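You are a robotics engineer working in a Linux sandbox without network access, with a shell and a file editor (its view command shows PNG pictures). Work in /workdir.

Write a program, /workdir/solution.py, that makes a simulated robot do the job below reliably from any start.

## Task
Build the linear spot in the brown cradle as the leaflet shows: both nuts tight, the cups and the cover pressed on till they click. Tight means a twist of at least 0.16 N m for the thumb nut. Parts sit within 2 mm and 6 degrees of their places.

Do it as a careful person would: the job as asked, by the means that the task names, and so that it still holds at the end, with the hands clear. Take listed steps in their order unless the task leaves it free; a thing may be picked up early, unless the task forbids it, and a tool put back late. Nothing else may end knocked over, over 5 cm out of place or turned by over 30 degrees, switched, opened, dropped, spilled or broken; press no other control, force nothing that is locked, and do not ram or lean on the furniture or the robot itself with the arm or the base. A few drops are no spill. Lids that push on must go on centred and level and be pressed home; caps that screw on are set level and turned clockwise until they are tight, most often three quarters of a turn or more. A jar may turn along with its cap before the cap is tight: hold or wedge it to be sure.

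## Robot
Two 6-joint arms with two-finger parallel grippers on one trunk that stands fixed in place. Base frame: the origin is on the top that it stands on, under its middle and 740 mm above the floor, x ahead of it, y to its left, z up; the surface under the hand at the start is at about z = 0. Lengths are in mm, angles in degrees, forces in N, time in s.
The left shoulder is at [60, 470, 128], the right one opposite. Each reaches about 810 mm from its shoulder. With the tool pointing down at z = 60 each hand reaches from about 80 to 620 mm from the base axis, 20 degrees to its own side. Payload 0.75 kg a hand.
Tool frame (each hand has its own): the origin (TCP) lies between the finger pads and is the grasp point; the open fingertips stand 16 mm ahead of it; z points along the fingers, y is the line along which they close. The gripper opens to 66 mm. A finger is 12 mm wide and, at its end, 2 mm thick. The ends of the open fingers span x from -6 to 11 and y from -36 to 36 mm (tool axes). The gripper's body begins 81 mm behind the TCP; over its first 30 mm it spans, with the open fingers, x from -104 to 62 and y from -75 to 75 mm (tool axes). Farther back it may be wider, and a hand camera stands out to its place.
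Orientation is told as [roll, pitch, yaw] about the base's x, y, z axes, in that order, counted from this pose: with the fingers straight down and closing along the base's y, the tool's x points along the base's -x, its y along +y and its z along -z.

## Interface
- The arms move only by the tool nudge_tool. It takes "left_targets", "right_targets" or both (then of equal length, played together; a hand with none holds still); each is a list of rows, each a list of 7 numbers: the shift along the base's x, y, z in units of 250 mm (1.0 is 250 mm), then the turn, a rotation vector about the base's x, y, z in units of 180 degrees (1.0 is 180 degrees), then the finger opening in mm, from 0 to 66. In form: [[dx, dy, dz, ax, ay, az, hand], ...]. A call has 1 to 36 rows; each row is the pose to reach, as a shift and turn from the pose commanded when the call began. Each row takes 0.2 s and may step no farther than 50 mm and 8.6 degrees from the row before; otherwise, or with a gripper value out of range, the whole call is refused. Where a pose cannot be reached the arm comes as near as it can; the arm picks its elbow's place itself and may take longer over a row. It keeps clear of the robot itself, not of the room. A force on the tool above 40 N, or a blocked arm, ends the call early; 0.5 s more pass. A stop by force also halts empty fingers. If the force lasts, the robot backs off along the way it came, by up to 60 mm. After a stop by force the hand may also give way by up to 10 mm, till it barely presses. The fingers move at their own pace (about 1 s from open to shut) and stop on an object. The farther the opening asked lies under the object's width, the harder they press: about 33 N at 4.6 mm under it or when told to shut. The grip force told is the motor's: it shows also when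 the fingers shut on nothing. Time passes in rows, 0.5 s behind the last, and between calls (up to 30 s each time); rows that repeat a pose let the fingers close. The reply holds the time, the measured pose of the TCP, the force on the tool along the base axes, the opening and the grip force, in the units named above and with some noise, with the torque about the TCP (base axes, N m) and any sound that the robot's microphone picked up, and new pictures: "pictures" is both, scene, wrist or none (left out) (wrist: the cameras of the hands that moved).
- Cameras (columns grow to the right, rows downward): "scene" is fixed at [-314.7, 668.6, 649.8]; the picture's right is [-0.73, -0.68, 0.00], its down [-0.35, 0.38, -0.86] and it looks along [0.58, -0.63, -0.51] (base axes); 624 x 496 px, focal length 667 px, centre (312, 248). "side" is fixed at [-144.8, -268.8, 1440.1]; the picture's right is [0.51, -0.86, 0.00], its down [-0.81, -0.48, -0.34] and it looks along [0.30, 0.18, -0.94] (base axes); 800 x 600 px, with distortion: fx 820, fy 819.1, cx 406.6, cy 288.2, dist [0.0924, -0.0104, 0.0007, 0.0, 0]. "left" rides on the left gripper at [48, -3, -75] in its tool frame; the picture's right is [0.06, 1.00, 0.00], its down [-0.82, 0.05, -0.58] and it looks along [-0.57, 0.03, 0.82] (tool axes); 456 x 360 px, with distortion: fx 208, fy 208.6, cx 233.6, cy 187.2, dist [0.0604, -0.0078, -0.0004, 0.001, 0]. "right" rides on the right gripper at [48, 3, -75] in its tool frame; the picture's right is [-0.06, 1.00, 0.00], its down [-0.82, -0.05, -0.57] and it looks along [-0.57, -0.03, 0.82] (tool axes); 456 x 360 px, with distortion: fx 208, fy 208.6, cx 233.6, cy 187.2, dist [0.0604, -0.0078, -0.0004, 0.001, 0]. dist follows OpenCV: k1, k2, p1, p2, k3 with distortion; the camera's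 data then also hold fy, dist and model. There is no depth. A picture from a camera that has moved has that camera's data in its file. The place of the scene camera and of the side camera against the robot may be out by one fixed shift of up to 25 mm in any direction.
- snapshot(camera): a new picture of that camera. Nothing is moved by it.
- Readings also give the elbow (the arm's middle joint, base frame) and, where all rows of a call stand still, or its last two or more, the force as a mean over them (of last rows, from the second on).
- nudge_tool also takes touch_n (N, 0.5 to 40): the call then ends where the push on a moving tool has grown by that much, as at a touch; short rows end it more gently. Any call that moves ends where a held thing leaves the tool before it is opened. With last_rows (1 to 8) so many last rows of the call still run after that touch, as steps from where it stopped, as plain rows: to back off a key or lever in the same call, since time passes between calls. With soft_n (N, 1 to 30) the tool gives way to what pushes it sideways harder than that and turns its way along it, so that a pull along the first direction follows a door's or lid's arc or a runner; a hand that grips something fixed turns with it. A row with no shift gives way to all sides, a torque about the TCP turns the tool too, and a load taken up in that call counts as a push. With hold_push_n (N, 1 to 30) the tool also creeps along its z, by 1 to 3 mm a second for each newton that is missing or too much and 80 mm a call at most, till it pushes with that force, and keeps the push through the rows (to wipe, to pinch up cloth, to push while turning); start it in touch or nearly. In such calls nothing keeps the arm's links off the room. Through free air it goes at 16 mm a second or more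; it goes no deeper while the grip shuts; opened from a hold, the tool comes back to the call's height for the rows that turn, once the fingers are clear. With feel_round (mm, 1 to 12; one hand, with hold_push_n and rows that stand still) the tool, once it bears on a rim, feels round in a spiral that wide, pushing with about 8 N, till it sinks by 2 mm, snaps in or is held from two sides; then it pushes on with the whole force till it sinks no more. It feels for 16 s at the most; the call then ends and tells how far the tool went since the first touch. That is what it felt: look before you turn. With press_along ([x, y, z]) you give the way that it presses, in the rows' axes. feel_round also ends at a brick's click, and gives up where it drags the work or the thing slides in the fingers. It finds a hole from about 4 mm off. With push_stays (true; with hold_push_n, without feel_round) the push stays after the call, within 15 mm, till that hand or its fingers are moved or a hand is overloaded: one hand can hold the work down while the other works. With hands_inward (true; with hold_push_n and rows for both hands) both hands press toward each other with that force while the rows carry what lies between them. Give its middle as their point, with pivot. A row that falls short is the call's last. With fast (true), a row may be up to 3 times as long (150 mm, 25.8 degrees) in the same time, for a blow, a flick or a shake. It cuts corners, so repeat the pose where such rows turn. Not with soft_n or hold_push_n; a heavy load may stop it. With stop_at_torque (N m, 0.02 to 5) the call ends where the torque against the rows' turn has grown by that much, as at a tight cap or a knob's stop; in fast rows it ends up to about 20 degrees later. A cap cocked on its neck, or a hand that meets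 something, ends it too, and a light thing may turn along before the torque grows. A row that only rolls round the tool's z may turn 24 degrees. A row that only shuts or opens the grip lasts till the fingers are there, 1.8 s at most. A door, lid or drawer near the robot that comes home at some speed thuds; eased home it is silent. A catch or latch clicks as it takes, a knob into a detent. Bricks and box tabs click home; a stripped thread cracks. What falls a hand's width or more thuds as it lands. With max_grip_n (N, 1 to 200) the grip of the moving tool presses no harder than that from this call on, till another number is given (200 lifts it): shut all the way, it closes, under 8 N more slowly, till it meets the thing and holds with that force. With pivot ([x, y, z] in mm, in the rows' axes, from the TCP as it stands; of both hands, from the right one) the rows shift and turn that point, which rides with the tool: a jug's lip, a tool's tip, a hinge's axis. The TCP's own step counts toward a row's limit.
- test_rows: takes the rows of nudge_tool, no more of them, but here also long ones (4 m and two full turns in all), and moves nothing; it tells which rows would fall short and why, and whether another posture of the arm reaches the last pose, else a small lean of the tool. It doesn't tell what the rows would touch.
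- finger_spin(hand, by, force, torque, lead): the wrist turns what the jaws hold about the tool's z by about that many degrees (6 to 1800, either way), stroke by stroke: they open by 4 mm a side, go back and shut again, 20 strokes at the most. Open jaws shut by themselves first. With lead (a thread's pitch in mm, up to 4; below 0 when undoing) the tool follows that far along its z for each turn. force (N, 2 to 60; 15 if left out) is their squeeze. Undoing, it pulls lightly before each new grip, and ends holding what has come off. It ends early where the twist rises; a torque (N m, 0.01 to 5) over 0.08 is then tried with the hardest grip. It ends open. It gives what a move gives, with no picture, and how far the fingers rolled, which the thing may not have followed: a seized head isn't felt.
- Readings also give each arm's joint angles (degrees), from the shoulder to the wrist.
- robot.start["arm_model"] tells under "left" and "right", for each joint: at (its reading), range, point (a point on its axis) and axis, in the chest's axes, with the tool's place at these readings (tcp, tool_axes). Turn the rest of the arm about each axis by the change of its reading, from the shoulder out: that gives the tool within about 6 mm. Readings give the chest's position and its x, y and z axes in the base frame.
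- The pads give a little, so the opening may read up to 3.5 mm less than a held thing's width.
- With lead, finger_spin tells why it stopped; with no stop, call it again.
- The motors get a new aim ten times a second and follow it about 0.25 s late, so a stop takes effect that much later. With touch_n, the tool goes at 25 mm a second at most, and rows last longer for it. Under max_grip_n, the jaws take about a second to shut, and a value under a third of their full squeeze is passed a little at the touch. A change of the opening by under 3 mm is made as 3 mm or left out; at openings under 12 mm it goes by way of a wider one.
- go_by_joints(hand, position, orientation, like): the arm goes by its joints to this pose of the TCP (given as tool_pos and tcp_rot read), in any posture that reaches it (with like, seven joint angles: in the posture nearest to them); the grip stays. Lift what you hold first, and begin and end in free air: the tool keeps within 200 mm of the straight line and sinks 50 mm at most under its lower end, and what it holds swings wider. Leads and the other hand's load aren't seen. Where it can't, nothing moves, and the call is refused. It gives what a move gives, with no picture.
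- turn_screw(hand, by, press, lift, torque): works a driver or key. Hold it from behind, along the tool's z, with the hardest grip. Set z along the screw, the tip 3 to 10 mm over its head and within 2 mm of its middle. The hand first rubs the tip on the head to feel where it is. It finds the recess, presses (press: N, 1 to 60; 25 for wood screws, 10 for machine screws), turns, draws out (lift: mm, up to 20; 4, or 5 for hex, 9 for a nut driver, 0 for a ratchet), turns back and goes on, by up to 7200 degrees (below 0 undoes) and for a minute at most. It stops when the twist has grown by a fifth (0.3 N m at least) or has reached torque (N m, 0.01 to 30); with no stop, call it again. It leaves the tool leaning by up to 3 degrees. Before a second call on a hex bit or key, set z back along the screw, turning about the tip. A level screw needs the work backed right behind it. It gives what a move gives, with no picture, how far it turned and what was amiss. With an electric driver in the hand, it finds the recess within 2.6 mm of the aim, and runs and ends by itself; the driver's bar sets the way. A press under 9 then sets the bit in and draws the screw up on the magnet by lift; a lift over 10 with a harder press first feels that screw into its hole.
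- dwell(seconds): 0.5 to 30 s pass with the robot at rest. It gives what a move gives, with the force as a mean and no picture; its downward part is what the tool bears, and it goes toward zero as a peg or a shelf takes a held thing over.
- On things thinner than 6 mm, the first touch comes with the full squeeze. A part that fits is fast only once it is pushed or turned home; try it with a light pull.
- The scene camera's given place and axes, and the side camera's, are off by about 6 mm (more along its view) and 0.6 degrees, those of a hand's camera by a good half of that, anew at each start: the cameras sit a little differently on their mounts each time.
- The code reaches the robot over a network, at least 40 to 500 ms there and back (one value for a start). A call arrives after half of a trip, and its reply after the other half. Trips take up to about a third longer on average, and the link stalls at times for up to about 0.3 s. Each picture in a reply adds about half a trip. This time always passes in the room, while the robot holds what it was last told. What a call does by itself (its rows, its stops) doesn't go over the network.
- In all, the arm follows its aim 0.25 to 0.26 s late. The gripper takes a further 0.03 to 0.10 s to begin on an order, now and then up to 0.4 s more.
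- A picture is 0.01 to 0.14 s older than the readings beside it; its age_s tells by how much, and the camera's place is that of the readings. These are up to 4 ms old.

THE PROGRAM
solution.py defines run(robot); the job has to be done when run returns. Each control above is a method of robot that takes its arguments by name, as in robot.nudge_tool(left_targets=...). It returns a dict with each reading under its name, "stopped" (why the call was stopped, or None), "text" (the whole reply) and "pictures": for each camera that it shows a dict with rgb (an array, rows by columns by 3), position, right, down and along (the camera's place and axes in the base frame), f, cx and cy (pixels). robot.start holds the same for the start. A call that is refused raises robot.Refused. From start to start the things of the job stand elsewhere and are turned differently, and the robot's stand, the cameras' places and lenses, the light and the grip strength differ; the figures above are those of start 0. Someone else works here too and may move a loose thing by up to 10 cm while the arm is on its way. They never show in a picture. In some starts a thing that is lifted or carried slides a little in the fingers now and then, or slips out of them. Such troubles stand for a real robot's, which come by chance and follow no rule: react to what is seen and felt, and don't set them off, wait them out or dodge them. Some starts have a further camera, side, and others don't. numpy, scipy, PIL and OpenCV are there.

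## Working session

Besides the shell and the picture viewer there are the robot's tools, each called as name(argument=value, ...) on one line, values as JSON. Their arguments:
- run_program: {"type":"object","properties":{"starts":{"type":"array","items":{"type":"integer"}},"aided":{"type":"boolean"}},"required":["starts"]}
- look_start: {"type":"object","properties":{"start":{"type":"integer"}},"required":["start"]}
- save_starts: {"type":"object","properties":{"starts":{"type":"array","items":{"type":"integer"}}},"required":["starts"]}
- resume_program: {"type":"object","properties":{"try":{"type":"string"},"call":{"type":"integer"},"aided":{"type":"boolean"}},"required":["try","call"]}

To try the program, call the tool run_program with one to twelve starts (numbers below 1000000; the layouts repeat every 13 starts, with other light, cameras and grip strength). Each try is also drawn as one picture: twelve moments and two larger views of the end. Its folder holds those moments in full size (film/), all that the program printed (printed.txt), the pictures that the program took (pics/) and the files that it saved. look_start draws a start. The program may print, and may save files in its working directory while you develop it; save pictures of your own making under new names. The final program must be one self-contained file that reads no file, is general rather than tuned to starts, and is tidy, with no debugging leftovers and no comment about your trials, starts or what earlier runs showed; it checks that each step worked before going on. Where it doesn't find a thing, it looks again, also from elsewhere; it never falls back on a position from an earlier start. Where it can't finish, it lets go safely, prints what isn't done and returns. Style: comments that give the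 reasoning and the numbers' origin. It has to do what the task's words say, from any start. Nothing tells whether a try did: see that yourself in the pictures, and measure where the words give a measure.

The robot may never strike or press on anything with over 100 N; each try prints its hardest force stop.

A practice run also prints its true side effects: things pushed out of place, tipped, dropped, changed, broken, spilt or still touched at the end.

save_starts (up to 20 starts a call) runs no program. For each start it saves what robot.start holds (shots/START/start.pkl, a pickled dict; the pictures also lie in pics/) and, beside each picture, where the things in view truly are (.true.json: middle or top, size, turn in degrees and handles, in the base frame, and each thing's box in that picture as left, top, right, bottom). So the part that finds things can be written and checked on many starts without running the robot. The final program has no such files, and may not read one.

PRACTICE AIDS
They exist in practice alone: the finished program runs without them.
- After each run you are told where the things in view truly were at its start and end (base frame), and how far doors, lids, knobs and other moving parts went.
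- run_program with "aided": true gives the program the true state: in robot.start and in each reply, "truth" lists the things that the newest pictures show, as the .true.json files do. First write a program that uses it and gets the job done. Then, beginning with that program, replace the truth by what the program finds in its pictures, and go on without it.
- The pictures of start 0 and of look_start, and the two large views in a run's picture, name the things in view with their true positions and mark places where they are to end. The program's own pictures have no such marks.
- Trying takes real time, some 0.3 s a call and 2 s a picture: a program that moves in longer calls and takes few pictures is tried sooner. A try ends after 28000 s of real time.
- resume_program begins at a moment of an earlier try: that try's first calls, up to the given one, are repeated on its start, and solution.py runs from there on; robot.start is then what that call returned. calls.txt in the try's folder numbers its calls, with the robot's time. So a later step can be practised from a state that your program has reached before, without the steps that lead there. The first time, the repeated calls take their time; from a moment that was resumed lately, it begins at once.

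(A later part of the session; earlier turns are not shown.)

```bash
cd /workdir; ls; ls dev dev/src; wc -l dev/src/*.py dev/*.py
```

```text
dev
pics
runs
shots
solution.py
start0
dev:
__pycache__
ba.pkl
ba.py
cal0.pkl
cal1.pkl
cal1.py
cal2.pkl
cal2.py
cam.py
cr.pkl
dv.py
e1.py
e2.py
e3.py
e4.py
e5.py
e6.py
e7.py
fitcradle.py
fitfinger.py
h0.py
last.py
lib0.py
mk.sh
o0.txt
o5.txt
plot.py
rec.py
sheet.py
sol.py
src
t.py
tcal.py
true.pkl
tv.py
v
x1.py
xl.py

dev/src:
a_geom.py
b_vision.py
c_arm.py
d_parts.py
e_calib.py
f_motion.py
    84 dev/src/a_geom.py
   267 dev/src/b_vision.py
   111 dev/src/c_arm.py
    87 dev/src/d_parts.py
    75 dev/src/e_calib.py
   203 dev/src/f_motion.py
   101 dev/ba.py
    45 dev/cal1.py
    93 dev/cal2.py
    20 dev/cam.py
    73 dev/dv.py
    20 dev/e1.py
    47 dev/e2.py
    15 dev/e3.py
    25 dev/e4.py
    26 dev/e5.py
    19 dev/e6.py
    29 dev/e7.py
    45 dev/fitcradle.py
    25 dev/fitfinger.py
     4 dev/h0.py
     6 dev/last.py
    57 dev/lib0.py
    18 dev/plot.py
    34 dev/rec.py
    12 dev/sheet.py
   827 dev/sol.py
    11 dev/t.py
    31 dev/tcal.py
    22 dev/tv.py
    23 dev/x1.py
    29 dev/xl.py
  2484 total
```

```bash
cd /workdir/dev; cat src/a_geom.py src/b_vision.py
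```

```text
import copy
import math

import cv2
import numpy as np
from scipy.spatial.transform import Rotation

# --------------------------------------------------------------------------------------
# Rigid poses: 4 x 4 matrices in mm. A twist is (shift in mm, rotation vector in radians).
# --------------------------------------------------------------------------------------
DEG = math.pi / 180
UP = np.array([0.0, 0.0, 1.0])


def unit(v):
    v = np.asarray(v, float)
    return v / np.maximum(np.linalg.norm(v, axis=-1, keepdims=True), 1e-12)


def wrap(angle, period=2 * math.pi):
    return (angle + period / 2) % period - period / 2


def shift(x, y=0.0, z=0.0):
    pose = np.eye(4)
    pose[:3, 3] = x if np.ndim(x) else (x, y, z)
    return pose


def turn(axis, angle):
    i, j = {'x': (1, 2), 'y': (2, 0), 'z': (0, 1)}[axis]
    pose = np.eye(4)
    pose[i, i] = pose[j, j] = math.cos(angle)
    pose[j, i] = math.sin(angle)
    pose[i, j] = -pose[j, i]
    return pose


def lying(x, y, yaw, z=0.0):
    return shift(x, y, z) @ turn('z', yaw)


def yaw_of(pose):
    return math.atan2(pose[1, 0], pose[0, 0])


def inverse(pose):
    out = np.eye(4)
    out[:3, :3] = pose[:3, :3].T
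    out[:3, 3] = -out[:3, :3] @ pose[:3, 3]
    return out


def carry(pose, points):
    return np.asarray(points, float) @ pose[:3, :3].T + pose[:3, 3]


def from_twist(twist):
    pose = shift(twist[:3])
    pose[:3, :3] = cv2.Rodrigues(np.array(twist[3:], float))[0]
    return pose


def to_twist(pose):
    return np.r_[pose[:3, 3], Rotation.from_matrix(pose[:3, :3]).as_rotvec()]


def difference(a, b):
    """The shift of the origin and the turn, in the outer axes, that take pose b to pose a."""
    return np.r_[a[:3, 3] - b[:3, 3], to_twist(a @ inverse(b))[3:]]


def adjoint(pose):
    """Turns a twist in the pose's own axes into the same motion in the outer axes."""
    rot = pose[:3, :3]
    out = np.kron(np.eye(2), rot)
    out[:3, 3:] = np.cross(pose[:3, 3], rot.T).T
    return out


def spread(mm, degrees):
    """Covariance of a pose from its standard errors, one for all axes or one for each."""
    return np.diag(np.r_[np.broadcast_to(mm, 3), np.broadcast_to(degrees, 3) * DEG] ** 2)


# --------------------------------------------------------------------------------------
# Shapes: the edges that a part shows and the solids with which it hides others.
# --------------------------------------------------------------------------------------
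class Shape:
    """Each edge sample holds its point, its tangent, the two faces that meet there (as vectors
    across them), the radius by which the edge is rounded, and a weight."""

    def __init__(self):
        self.edges = np.zeros((0, 14))
        self.walls = []                     # upright cylinders: x, y, z0, z1, radius, weight
        self.solids = []                    # pose, half sizes, is it round

    def _add(self, points, tangents, face_a, face_b, radius, weight):
        ones = np.ones((len(points), 1))
        rows = np.hstack([points, ones * tangents, ones * face_a, ones * face_b,
                          ones * radius, ones * weight])
        self.edges = np.vstack([self.edges, rows])
        return self

    def line(self, a, b, face_a, face_b, radius=0.0, weight=1.0):
        a, b = np.array(a, float), np.array(b, float)
        length = np.linalg.norm(b - a)
        # Corners blur, so the samples keep off them; long edges need fewer per mm.
        count = max(1, int(1.9 * length ** 0.62 - 1.3))
        margin = min(0.35, 1.3 / length)
        at = margin + (1 - 2 * margin) * (np.arange(count)[:, None] + 0.5) / count
        return self._add(a + at * (b - a), (b - a) / length, face_a, face_b, radius, weight)

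    def ring(self, centre, radius, flat, wall, rounded=0.0, weight=1.0):
        """A level circle. Its flat face runs `flat` mm outward, its wall `wall` mm upward."""
        count = int(10.3 + 2.1 * radius)
        angle = (np.arange(count) + 0.5) * 2 * math.pi / count
        out = np.c_[np.cos(angle), np.sin(angle), np.zeros(count)]
        points = centre + out * (radius + np.sign(flat) * rounded) + UP * np.sign(wall) * rounded
        return self._add(points, np.cross(UP, out), out * flat, UP * wall, rounded, weight)

    def outline_of(self, x0, x1, y0, y1, z, flat, wall, rounded=0.0, weight=1.0):
        """A level rectangle, with faces as for a ring."""
        grow = np.sign(flat) * rounded
        z = z + np.sign(wall) * rounded
        corners = np.array([[x0 - grow, y0 - grow, z], [x1 + grow, y0 - grow, z],
                            [x1 + grow, y1 + grow, z], [x0 - grow, y1 + grow, z]])
        for a, b in zip(corners, np.roll(corners, -1, 0)):
            self.line(a, b, np.cross(unit(b - a), UP) * flat, UP * wall, rounded, weight)
        return self

    def solid(self, x0, x1, y0, y1, z0, z1, is_round=False):
        low, high = np.array([x0, y0, z0], float), np.array([x1, y1, z1], float)
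        self.solids.append((shift((low + high) / 2), (high - low) / 2, is_round))
        return self

    def box(self, x0, x1, y0, y1, z0, z1, rounded=0.0, top=1.0, foot=0.5, upright=0.5):
        width, height = min(x1 - x0, y1 - y0), z1 - z0
        self.outline_of(x0, x1, y0, y1, z1, -width, -height, rounded, top)
        if foot:
            self.outline_of(x0, x1, y0, y1, z0, -width, height, rounded, foot)
        if upright and height > 5:
            for x, dx in ((x0 + rounded, x1 - x0), (x1 - rounded, x0 - x1)):
                for y, dy in ((y0 + rounded, y1 - y0), (y1 - rounded, y0 - y1)):
                    self.line((x, y, z0), (x, y, z1), (dx, 0, 0), (0, dy, 0), rounded, upright)
        r = rounded
        return self.solid(x0 + r, x1 - r, y0 + r, y1 - r, z0 + r, z1 - r)

    def post(self, x, y, radius, z0, z1, rounded=0.0, top=1.0, foot=0.5, wall=1.0):
        if top:
            self.ring((x, y, z1), radius, -radius, z0 - z1, rounded, top)
        if foot:
            self.ring((x, y, z0), radius, -radius, z1 - z0, rounded, foot)
        if wall:
            self.walls.append((x, y, z0, z1, radius, wall))
        r = radius - rounded
        return self.solid(x - r, x + r, y - r, y + r, z0 + rounded, z1 - rounded, True)

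    def join(self, other, pose=np.eye(4), weight=1.0):
        """Adds another upright shape; with no weight it only hides things."""
        if weight:
            rows = other.edges.copy()
            rows[:, :12] = (rows[:, :12].reshape(-1, 3) @ pose[:3, :3].T).reshape(-1, 12)
            rows[:, :3] += pose[:3, 3]
            rows[:, 13] *= weight
            self.edges = np.vstack([self.edges, rows])
            for x, y, z0, z1, radius, wall in other.walls:
                x, y, z = carry(pose, (x, y, z0))
                self.walls.append((x, y, z, z + z1 - z0, radius, wall * weight))
        self.solids += [(pose @ at, half, is_round) for at, half, is_round in other.solids]
        return self

    def hides(self, points, eye, grow=-0.15):
        """Which points lie behind a solid, with the solids grown by so many mm."""
        hidden = np.zeros(len(points), bool)
        for pose, half, is_round in self.solids:
            start = (points - pose[:3, 3]) @ pose[:3, :3]
            way = (eye - points) @ pose[:3, :3] + 1e-9
            half = np.maximum(half + grow, 0.01)
            near, far = (-half - start) / way, (half - start) / way
            enter, leave = np.minimum(near, far).max(1), np.maximum(near, far).min(1)
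            if is_round:
                a = (way[:, :2] ** 2).sum(1)
                b = (way[:, :2] * start[:, :2]).sum(1)
                root = b * b - a * ((start[:, :2] ** 2).sum(1) - half[0] ** 2)
                root = np.sqrt(np.maximum(root, 0))
                enter, leave = np.maximum(enter, (-b - root) / a), np.minimum(leave, (root - b) / a)
            hidden |= np.maximum(enter, 0) < np.minimum(leave, 1)
        return hidden

    def facing(self, eye):
        """The edge samples for one eye: points, tangents, the way across them, how far the two
        faces run that way, and weights. Rounded edges show only where they are the outline."""
        rows = [self.edges]
        for x, y, z0, z1, radius, weight in self.walls:
            toward = math.atan2(eye[1] - y, eye[0] - x)
            graze = math.acos(min(1.0, radius / max(math.hypot(eye[0] - x, eye[1] - y), 1e-6)))
            count = max(1, int((z1 - z0) / 2.3))
            for angle in (toward + graze, toward - graze):
                out = np.array([math.cos(angle), math.sin(angle), 0.0]) * radius
                wall = np.tile(np.r_[out + (x, y, 0), UP, -out, -out, 0.0, weight], (count, 1))
                wall[:, 2] = z0 + (z1 - z0) * (np.arange(count) + 0.5) / count
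                rows.append(wall)
        rows = np.vstack(rows)
        points, tangents, radius = rows[:, :3], rows[:, 3:6], rows[:, 12]
        across = np.cross(tangents, unit(eye - points))
        weights = rows[:, 13] * (np.linalg.norm(across, axis=1) > 0.25)
        across = unit(across)
        across *= np.where((across * rows[:, 6:9]).sum(1) < 0, -1.0, 1.0)[:, None]
        runs = np.c_[(across * rows[:, 6:9]).sum(1), (across * rows[:, 9:12]).sum(1)]
        crease = runs[:, 1] < 0
        points = points - across * (radius * ~crease)[:, None]
        return points, tangents, across, runs, weights * ~(crease & (radius > 0))


# --------------------------------------------------------------------------------------
# Pictures and the fitting of shapes to them.
# --------------------------------------------------------------------------------------
def disc(radius):
    return cv2.getStructuringElement(cv2.MORPH_ELLIPSE, (2 * radius + 1,) * 2)


class Picture:
    def __init__(self, data):
        self.rgb = np.asarray(data['rgb'], np.float32)
        self.height, self.width = self.rgb.shape[:2]
        self.focal = np.array([data['f'], data.get('fy', data['f'])], float)
        self.centre = np.array([data['cx'], data['cy']], float) - 0.5       # to array indices
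        self.dist = np.array(data.get('dist', np.zeros(5)), float)
        self.told = shift(np.array(data['position'], float))
        axes = np.array([data['right'], data['down'], data['along']], float).T
        self.told[:3, :3] = Rotation.from_matrix(axes).as_matrix()
        self.pose = self.told
        self.clear = np.ones((self.height, self.width), bool)

    def project(self, points):
        """Pixels of points in the camera's axes, by OpenCV's lens model."""
        flat = points[..., :2] / np.maximum(points[..., 2:], 1e-3)
        x, y = flat[..., 0], flat[..., 1]
        r2 = np.minimum(x * x + y * y, 3.5)         # the polynomial folds back beyond the corners
        k1, k2, p1, p2, k3 = self.dist
        radial = 1 + r2 * (k1 + r2 * (k2 + r2 * k3))
        bent = np.stack([x * radial + 2 * p1 * x * y + p2 * (r2 + 2 * x * x),
                         y * radial + 2 * p2 * x * y + p1 * (r2 + 2 * y * y)], -1)
        return np.where(points[..., 2:] > 5, np.clip(bent * self.focal + self.centre, -1e4, 1e4), -1e4)

    def shows(self, pixels, border=3):
        x, y = np.round(pixels[..., 0]).astype(int), np.round(pixels[..., 1]).astype(int)
        inside = (x >= border) & (y >= border) & (x < self.width - border) & (y < self.height - border)
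        return inside & self.clear[np.where(inside, y, 0), np.where(inside, x, 0)]

    def sample(self, pixels, image=None):
        image = self.rgb if image is None else image
        return cv2.remap(image, pixels.astype(np.float32), None, cv2.INTER_CUBIC,
                         borderMode=cv2.BORDER_REPLICATE)


class Marks:
    """The edge samples of a shape that a picture should show, and the edges found near them."""
    STEP = 0.5
    PIXEL_ERROR = 0.5       # per sample; neighbours err together, so above the bare noise

    def __init__(self, picture, seen, shape, cover=None):
        self.picture = picture
        eye = inverse(seen)[:3, 3]
        points, tangents, across, runs, weights = shape.facing(eye)
        pixels = picture.project(carry(seen, points))
        index = np.nonzero((weights > 0) & picture.shows(pixels))[0]
        hidden = shape.hides(points[index], eye)
        if cover is not None:
            hidden |= cover.hides(points[index], eye, 1.5)
        index = index[~hidden]
        points, pixels, runs = points[index], pixels[index], runs[index]
        along = unit(picture.project(carry(seen, points + 0.1 * tangents[index])) - pixels)
        normals = np.c_[-along[:, 1], along[:, 0]]
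        gain = ((picture.project(carry(seen, points + 0.1 * across[index])) - pixels) * normals).sum(1) / 0.1
        normals *= np.where(gain < 0, -1.0, 1.0)[:, None]
        # A face seen nearly edge-on merges with its neighbour's edge: creases beside it are
        # dropped and outlines count for less.
        narrow = np.abs(runs * gain[:, None]).min(1) < 2.0
        weights = weights[index] * np.where(narrow, 0.4 * (runs[:, 1] >= 0), 1.0)
        keep = weights > 0
        self.index, self.points, self.pixels = index[keep], points[keep], pixels[keep]
        self.normals, self.weights = normals[keep], weights[keep]

    def search(self, reach):
        """Finds the colour steps within so many pixels across each sample."""
        offsets = np.arange(-reach - 1, reach + 1.01, self.STEP)
        along = np.c_[self.normals[:, 1], -self.normals[:, 0]][:, None]
        line = self.pixels[:, None] + offsets[None, :, None] * self.normals[:, None]
        profile = sum(self.picture.sample(line + k * along) for k in (-0.8, 0, 0.8)) / 3
        # Steps count against the local brightness, so that dark parts weigh like bright ones.
        step = np.linalg.norm(profile[:, 2:] - profile[:, :-2], axis=2)
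        strength = step / (profile[:, 1:-1].mean(2) + 40)
        before, here, after = step[:, :-2], step[:, 1:-1], step[:, 2:]
        peak = (here > before) & (here >= after) & self.picture.shows(line[:, 2:-2], 2)
        self.offsets = offsets[2:-2] + self.STEP * 0.5 * (before - after) / np.minimum(before - 2 * here + after, -1e-6)
        strength = strength[:, 1:-1] * peak
        self.strength = strength * (strength > 0.06)

    def match(self, seen, scale):
        """Residuals to the likeliest step of each sample, and how far to trust them."""
        moved = ((self.picture.project(carry(seen, self.points)) - self.pixels) * self.normals).sum(1)
        gaps = self.offsets - moved[:, None]
        merit = self.strength / (self.strength + 0.25) * np.exp(-0.5 * (gaps / (1.5 * scale + 0.5)) ** 2)
        rows, best = np.arange(len(gaps)), merit.argmax(1)
        gap, strength = gaps[rows, best], self.strength[rows, best]
        trust = strength ** 2 / (strength ** 2 + 0.15 ** 2) / (1 + (gap / scale) ** 2) ** 2
        return np.where(strength > 0, gap, 0.0), np.where(strength > 0, trust, 0.0)

    def evidence(self, seen, scale):
        """Normal equations for the shape's twist, and the weight of the samples that fit."""
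        gap, trust = self.match(seen, scale)
        slopes = self.slopes(seen)
        weighted = slopes.T * (trust * self.weights / self.PIXEL_ERROR ** 2)
        return weighted @ slopes, weighted @ gap, self.weights @ ((np.abs(gap) < 0.9) & (trust > 0.03))

    def slopes(self, seen):
        """Pixels across the edge for each unit of the shape's own twist."""
        local = carry(seen, self.points)
        pull = self.normals * self.picture.focal / local[:, 2:]
        pull = np.c_[pull, -(pull * local[:, :2]).sum(1) / local[:, 2]] @ seen[:3, :3]
        return np.c_[pull, np.cross(self.points, pull)]


class Fit:
    """Fits a shape's pose to pictures. `views` are pairs of a picture and its camera's pose in
    the frame of `guess`; `doubt` is the guess's covariance; `cover` (in that frame) hides."""

    def __init__(self, views, shape, guess, doubt, reaches=(5, 2.5, 1.5), cover=None):
        prior = np.linalg.inv(doubt)
        self.pose, self.info = guess, np.zeros((6, 6))
        self.count = self.score = 0.0
        for reach in reaches:
            hide = None if cover is None else Shape().join(cover, inverse(self.pose), 0)
            marks = [(Marks(picture, inverse(camera) @ self.pose, shape, hide), inverse(camera))
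                     for picture, camera in views]
            marks = [(mark, eye) for mark, eye in marks if len(mark.points)]
            if not marks:
                break
            for mark, _ in marks:
                mark.search(reach + 1)
            for scale in np.geomspace(reach * 0.7, max(0.6, reach * 0.3), 5):
                self.info, push, found = map(sum, zip(*(mark.evidence(eye @ self.pose, scale)
                                                        for mark, eye in marks)))
                push -= prior @ to_twist(inverse(guess) @ self.pose)
                self.pose = self.pose @ from_twist(np.linalg.solve(self.info + prior, push))
            self.count = sum(mark.weights.sum() for mark, _ in marks)
            self.score = found / self.count
        self.doubt = np.linalg.inv(self.info + prior)
```

```bash
cd /workdir/dev; cat src/c_arm.py src/d_parts.py src/e_calib.py
```

```text
# --------------------------------------------------------------------------------------
# The arm's geometry. Link lengths are those that reproduce the pose readings from the joint
# readings. The true arm differs from the read one by 18 constant errors, fitted anew in each run.
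# --------------------------------------------------------------------------------------
UPPER_ARM, FOREARM, HAND = np.array([59.55, 0.0, 300.0]), 300.0, 199.75
LINKS = (('z', shift(0)), ('y', shift(0)), ('y', shift(UPPER_ARM)),
         ('z', shift(0)), ('y', shift(0, 0, FOREARM)), ('z', shift(0, 0, HAND)))
FINGERS_DOWN = np.diag([-1.0, 1.0, -1.0, 1.0])
# Standard errors before any picture: shoulder pose, joint zeros, camera mount (task's figures).
ARM_DOUBT = np.r_[2, 2, 3, np.array([0.4, 0.4, 0.2, 1, 1, 1, 3, 3, 3]) * DEG, 4, 4, 4, [0.3 * DEG] * 3]

# A finger's outline, triangulated from the hand's camera (tool axes; y from the pad outward).
BLADE = np.array([(7.3, 2.2, 17.3), (7.3, 0.2, 17.3), (-2.3, 0.2, 16.5), (-20, 4.7, -40),
                  (-26, 6.3, -60), (25, 8, -50), (21, 21, -40)])
KNUCKLE = np.array([(20.5, 12, -36), (20.5, 45, -36), (25, 8, -50), (-26, 6.3, -60), (-26, 90, -60)])


class Kinematics:
    def __init__(self, side, start):
        self.side = side
        self.sign = 1 if side == 'left' else -1
        self.shoulder = np.array([60.0, 470.0 * self.sign, 128.0])
        self.errors = np.zeros(18)
        self.mount = inverse(self.read_pose(start)) @ Picture(start['pictures'][side]).told

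    def read_pose(self, reply):
        pose = shift(np.array(reply[self.side + '_tool_pos'], float))
        pose[:3, :3] = Rotation.from_euler('xyz', reply[self.side + '_tcp_rot'], degrees=True).as_matrix()
        return pose @ FINGERS_DOWN

    def read_angles(self, reply, pose=None):
        """The joint readings are rounded to 0.1 degree, so the finer pose reading sharpens them.
        The third reading is a dummy joint; the left arm counts its upright axes backward."""
        angles = np.array(reply[self.side + '_joint angles'], float)[[0, 1, 3, 4, 5, 6]] * DEG
        angles = angles * [-self.sign, 1, 1, -self.sign, 1, -self.sign]
        frames = self.chain(angles, False)
        gap = difference(self.read_pose(reply) if pose is None else pose, frames[-1])
        slopes = self.motions(frames, frames[-1][:3, 3])
        weighted = slopes.T @ np.linalg.inv(spread(0.1, 0.05))
        return angles + np.linalg.solve(weighted @ slopes + np.eye(6) / (0.05 * DEG) ** 2, weighted @ gap)

    def chain(self, angles, true=True):
        """The frames of the six joints; the last is the tool's."""
        pose, frames = shift(self.shoulder), []
        if true:
            pose, angles = pose @ from_twist(self.errors[:6]), angles + self.errors[6:12]
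        for (axis, link), angle in zip(LINKS, angles):
            pose = pose @ link @ turn(axis, angle)
            frames.append(pose)
        return frames

    def angles_for(self, tool, true=True):
        """Joint readings at which the tool has that pose, elbow up."""
        base = shift(self.shoulder) @ from_twist(self.errors[:6] * true)
        tool = inverse(base) @ tool
        wrist = carry(tool, (0, 0, -HAND))
        upper, crook = np.linalg.norm(UPPER_ARM), math.atan2(UPPER_ARM[0], UPPER_ARM[2])
        bend = math.acos(np.clip((wrist @ wrist - upper ** 2 - FOREARM ** 2) / (2 * upper * FOREARM), -1, 1))
        waist = math.atan2(wrist[1], wrist[0])
        lean = (math.atan2(math.hypot(*wrist[:2]), wrist[2]) - crook
                - math.atan2(FOREARM * math.sin(bend), upper + FOREARM * math.cos(bend)))
        rest = inverse(turn('z', waist) @ turn('y', lean + bend + crook)) @ tool
        angles = np.array([waist, lean, bend + crook, math.atan2(rest[1, 2], rest[0, 2]),
                           math.acos(np.clip(rest[2, 2], -1, 1)), math.atan2(rest[2, 1], -rest[2, 0])])
        return wrap(angles - self.errors[6:12] * true)

    @staticmethod
    def motions(frames, point):
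        """For a unit of each joint (columns): the shift of a point on the hand, and the turn."""
        axes = np.array([frame[:3, 2 if axis == 'z' else 1] for frame, (axis, _) in zip(frames, LINKS)])
        return np.c_[np.cross(axes, point - np.array(frames)[:, :3, 3]), axes].T

    def camera_on_tool(self):
        return self.mount @ from_twist(self.errors[12:])

    def camera_motions(self, angles):
        """The twist of the hand's camera (base axes) for a unit of each of the 18 errors."""
        frames = self.chain(angles)
        return np.c_[adjoint(shift(self.shoulder)), self.motions(frames, np.zeros(3)),
                     adjoint(frames[-1] @ self.camera_on_tool())]


class HandPicture(Picture):
    """A picture by a hand's camera. It keeps the readings, so that its pose follows the calibration."""

    def __init__(self, arm, reply):
        super().__init__(reply['pictures'][arm.side])
        read = arm.read_pose(reply)
        read[:3, :3] = (self.told @ inverse(arm.mount))[:3, :3]             # told with more digits
        self.arm, self.angles = arm, arm.read_angles(reply, read)
        self.opening = reply[arm.side + '_grip_width']
        self.place()
        self.mask_fingers(14)

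    def place(self):
        self.tool = self.arm.chain(self.angles)[-1]
        self.pose = self.tool @ self.arm.camera_on_tool()

    def mask_fingers(self, margin=2):
        covered = np.zeros((self.height, self.width), np.uint8)
        part = np.linspace(0, 1, 8)[:, None, None, None]        # the lens bends straight edges
        for sign in (1, -1):
            for corners in (BLADE, KNUCKLE):
                corners = (corners + (0, self.opening / 2, 0)) * (1, sign, 1)
                points = (corners[:, None] * part + corners[None] * (1 - part)).reshape(-1, 3)
                points = carry(inverse(self.arm.camera_on_tool()), points)
                pixels = np.round(self.project(points[points[:, 2] > 5.1])).astype(np.int32)
                cv2.fillConvexPoly(covered, cv2.convexHull(pixels), 1)
        self.clear = cv2.dilate(covered, disc(margin)) == 0


# --------------------------------------------------------------------------------------
# The parts. Sizes were measured in close pictures. Each frame has its origin at the middle of
# the underside and its x along the part.
# --------------------------------------------------------------------------------------
PLATE_TOP = 10.0


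def cradle_shape():
    """The plate's bevel blurs its outline; the stops and the printed letters are sharp."""
    shape = Shape().box(-145, 145, -40, 50, 0, PLATE_TOP, 2.0, top=0.15, foot=0, upright=0)

    def stop(half, inner, outer):
        block = Shape().line((-half, outer, 18), (half, outer, 18), (0, -6, 0), (0, 0, -8))
        for x in (-half, half):
            block.line((x, inner, 18), (x, outer, 18), (-x, 0, 0), (0, 0, -8))
        return block.solid(-half, half, inner, outer, PLATE_TOP, 18)

    for angle in (0, math.pi):
        shape.join(stop(14, 115.5, 121.5), turn('z', angle + math.pi / 2))
        for x in (-85, 85):
            shape.join(stop(12, 20.5, 26.5), turn('z', angle) @ shift(x))
    for x in (69.02, 61.19, 57.78, 51.86, 48.40, 30.49, 9.18, -11.64, -48.02, -56.53, -64.35):
        for side in (-0.92, 0.92):
            shape.line((x + side, 37, PLATE_TOP), (x + side, 45.8, PLATE_TOP), (-2 * side, 0, 0), (4 * side, 0, 0), 0, 0.5)
    bars = {45.8: ((64, 70), (42.5, 49), (-54.3, -47.5), (-62.3, -56), (-70.2, -64)),
            37.0: ((42.7, 49), (-15.5, -8), (-54, -47.5), (3.5, 9.5), (25, 31), (-32.5, -27))}
    for y, spans in bars.items():
        inward = 1.5 * np.sign(41.4 - y)
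        for x0, x1 in spans:
            shape.line((x0, y, PLATE_TOP), (x1, y, PLATE_TOP), (0, inward, 0), (0, -3 * inward, 0))
    return shape


CRADLE = cradle_shape()
PLATE = Shape().box(-145, 145, -40, 50, 0, PLATE_TOP, 2.0, top=1.0, foot=1.0, upright=0)
STUDS, CELLS, TABS = (-98, 98), (-64, -32, 0, 32, 64), (-127.1, 127.1)


def sink_shape():
    """The fins hide the foot's edge. The dark ledges and tabs have little contrast."""
    shape = Shape().box(-113, 113, -18, 18, 0, 30, 0.7, foot=0, upright=0.3)
    for stud, angle in zip(STUDS, (0, math.pi)):
        shape.post(stud, 0, 2.8, 30, 54, foot=0.3)
        end = Shape().box(113, 135, -11, 11, 0, 14, top=0.3, foot=0, upright=0)
        shape.join(end.box(125.7, 128.5, -6, 6, 14, 29.5, top=0.5, foot=0, upright=0.5), turn('z', angle))
    return shape


def drilled(shape, places, radius, height, weight=1.0):
    """The lower rim shows through a hole, which the solid would hide: only the upper one counts."""
    for x in places:
        shape.ring((x, 0, height), radius, 5, -height, 0, weight)
    return shape


def strip_shape():
    shape = drilled(Shape().box(-110, 110, -15, 15, 0, 1.6, foot=0), STUDS, 3.75, 1.6)
    for x in CELLS:
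        shape.outline_of(x - 4, x + 4, -4, 4, 2.4, -2, -0.8, 0, 0.3)
    return shape


def cup_shape():
    shape = Shape().ring((0, 0, 20), 13.8, -1.8, -20).ring((0, 0, 0), 13.8, -3.5, 20, 0, 0.5)
    shape.ring((0, 0, 20), 12.0, 1.8, -20, 0, 0.3)
    return shape.post(0, 0, 13.8, 0, 20, top=0, foot=0)


def clip_shape():
    """The frame is that of the orange body; the wire loop points along +x."""
    shape = Shape().box(-6.4, 6.4, -11, 11, 0, 16, 0.4)
    return shape.outline_of(-2.1, 2.1, -6.6, 6.6, 16, 4, -16)


SHAPES = {
    'sink': sink_shape(),
    'bar': drilled(Shape().box(-110, 110, -15, 15, 0, 4), STUDS, 3.7, 4),
    'strip': strip_shape(),
    'carrier': drilled(drilled(Shape().box(-110, 110, -16, 16, 0, 8), STUDS, 3.5, 8), CELLS, 8.34, 8),
    'nut': drilled(Shape().post(0, 0, 11.0, 0, 14), [0], 3.2, 14),
    'lens': Shape().post(0, 0, 10.3, 6, 15).post(0, 0, 7.6, 0, 6, top=0, foot=0.3, wall=0.3),
    'cup': cup_shape(),
    'clip': clip_shape(),
    'cover': drilled(Shape().box(-116.5, 116.5, -21.5, 21.5, 0, 38, 0.5), CELLS, 14.7, 38),
}


# --------------------------------------------------------------------------------------
# Calibration: the cradle is screwed down and lies level, so pictures of it from many postures
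# give both its place and each arm's errors.
# --------------------------------------------------------------------------------------
def brownness(picture):
    """0 to 1. Wood is red over green by 0.3 and more in the logarithm, the table below zero."""
    red, green, blue = cv2.split(cv2.GaussianBlur(picture.rgb, (0, 0), 0.8) + 5)
    warm = np.clip((np.log(red / green) - 0.12) / 0.15, 0, 1)
    return warm * np.clip((green / blue - 0.9) * 10, 0, 1) * (green / blue < 1.9)


class Calibration:
    def __init__(self, arms, cradle):
        self.arms, self.cradle, self.pictures = arms, cradle, []

    def plate_only(self, picture):
        """The picture reduced to the plate's patch, without stops, letters and thin rails."""
        patch = (brownness(picture) > 0.5).astype(np.uint8)
        outlines = cv2.findContours(cv2.morphologyEx(patch, cv2.MORPH_CLOSE, disc(2)),
                                    cv2.RETR_EXTERNAL, cv2.CHAIN_APPROX_SIMPLE)[0]
        cv2.drawContours(patch, outlines, -1, 1, -1)
        patch = cv2.morphologyEx(patch, cv2.MORPH_OPEN, disc(8)).astype(np.float32)
        plain = copy.copy(picture)
        plain.rgb = np.dstack([cv2.GaussianBlur(patch, (0, 0), 1.0) * 200] * 3)
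        return plain

    def solve(self, rough=False):
        """Uncalibrated, the cradle is up to 30 pixels off. The rough pass brings its outline
        within the 4 pixels in which a fine edge is not mistaken for its neighbour."""
        if rough:
            self.refine([self.plate_only(picture) for picture in self.pictures], PLATE, (40, 20, 10, 5))
        for picture in self.pictures:
            picture.place()
            picture.mask_fingers(4)
        return self.refine(self.pictures, CRADLE, (4, 2.5, 1.5, 1.5))

    def refine(self, pictures, shape, reaches):
        """Gauss-Newton on all errors and the cradle's x, y and yaw. Gives the share of edges found."""
        weak = np.r_[ARM_DOUBT, ARM_DOUBT, 100, 100, 1] ** -2.0
        for reach in reaches:
            marks = []
            for picture in pictures:
                picture.place()
                marks.append(Marks(picture, inverse(picture.pose) @ self.cradle, shape))
            marks = [mark for mark in marks if len(mark.points)]
            for mark in marks:
                mark.search(reach + 1)
            for scale in np.geomspace(reach * 0.7, max(0.6, reach * 0.3), 4):
                normal = np.diag(weak)
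                pull = -weak * np.r_[self.arms[0].errors, self.arms[1].errors, 0, 0, 0]
                found = 0.0
                for mark in marks:
                    picture = mark.picture
                    picture.place()
                    info, push, fitting = mark.evidence(inverse(picture.pose) @ self.cradle, scale)
                    # A picture is no better than its pose reading, however many edges it shows.
                    at_tool = adjoint(inverse(self.cradle) @ picture.tool)
                    soften = np.linalg.inv(np.eye(6) + info @ at_tool @ spread(0.12, 0.03) @ at_tool.T)
                    slopes = np.zeros((6, 39))
                    first = 18 * self.arms.index(picture.arm)
                    slopes[:, first:first + 18] = -adjoint(inverse(self.cradle)) @ picture.arm.camera_motions(picture.angles)
                    slopes[[0, 1, 5], [36, 37, 38]] = 1
                    normal += slopes.T @ soften @ info @ slopes
                    pull += slopes.T @ soften @ push
                    found += fitting
                step = np.linalg.solve(normal, pull)
                self.arms[0].errors += step[:18]
                self.arms[1].errors += step[18:36]
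                self.cradle = self.cradle @ lying(*step[36:])
        self.doubt = np.linalg.inv(normal)
        for picture in pictures:
            picture.place()
        return found / max(1.0, sum(mark.weights.sum() for mark in marks))
```

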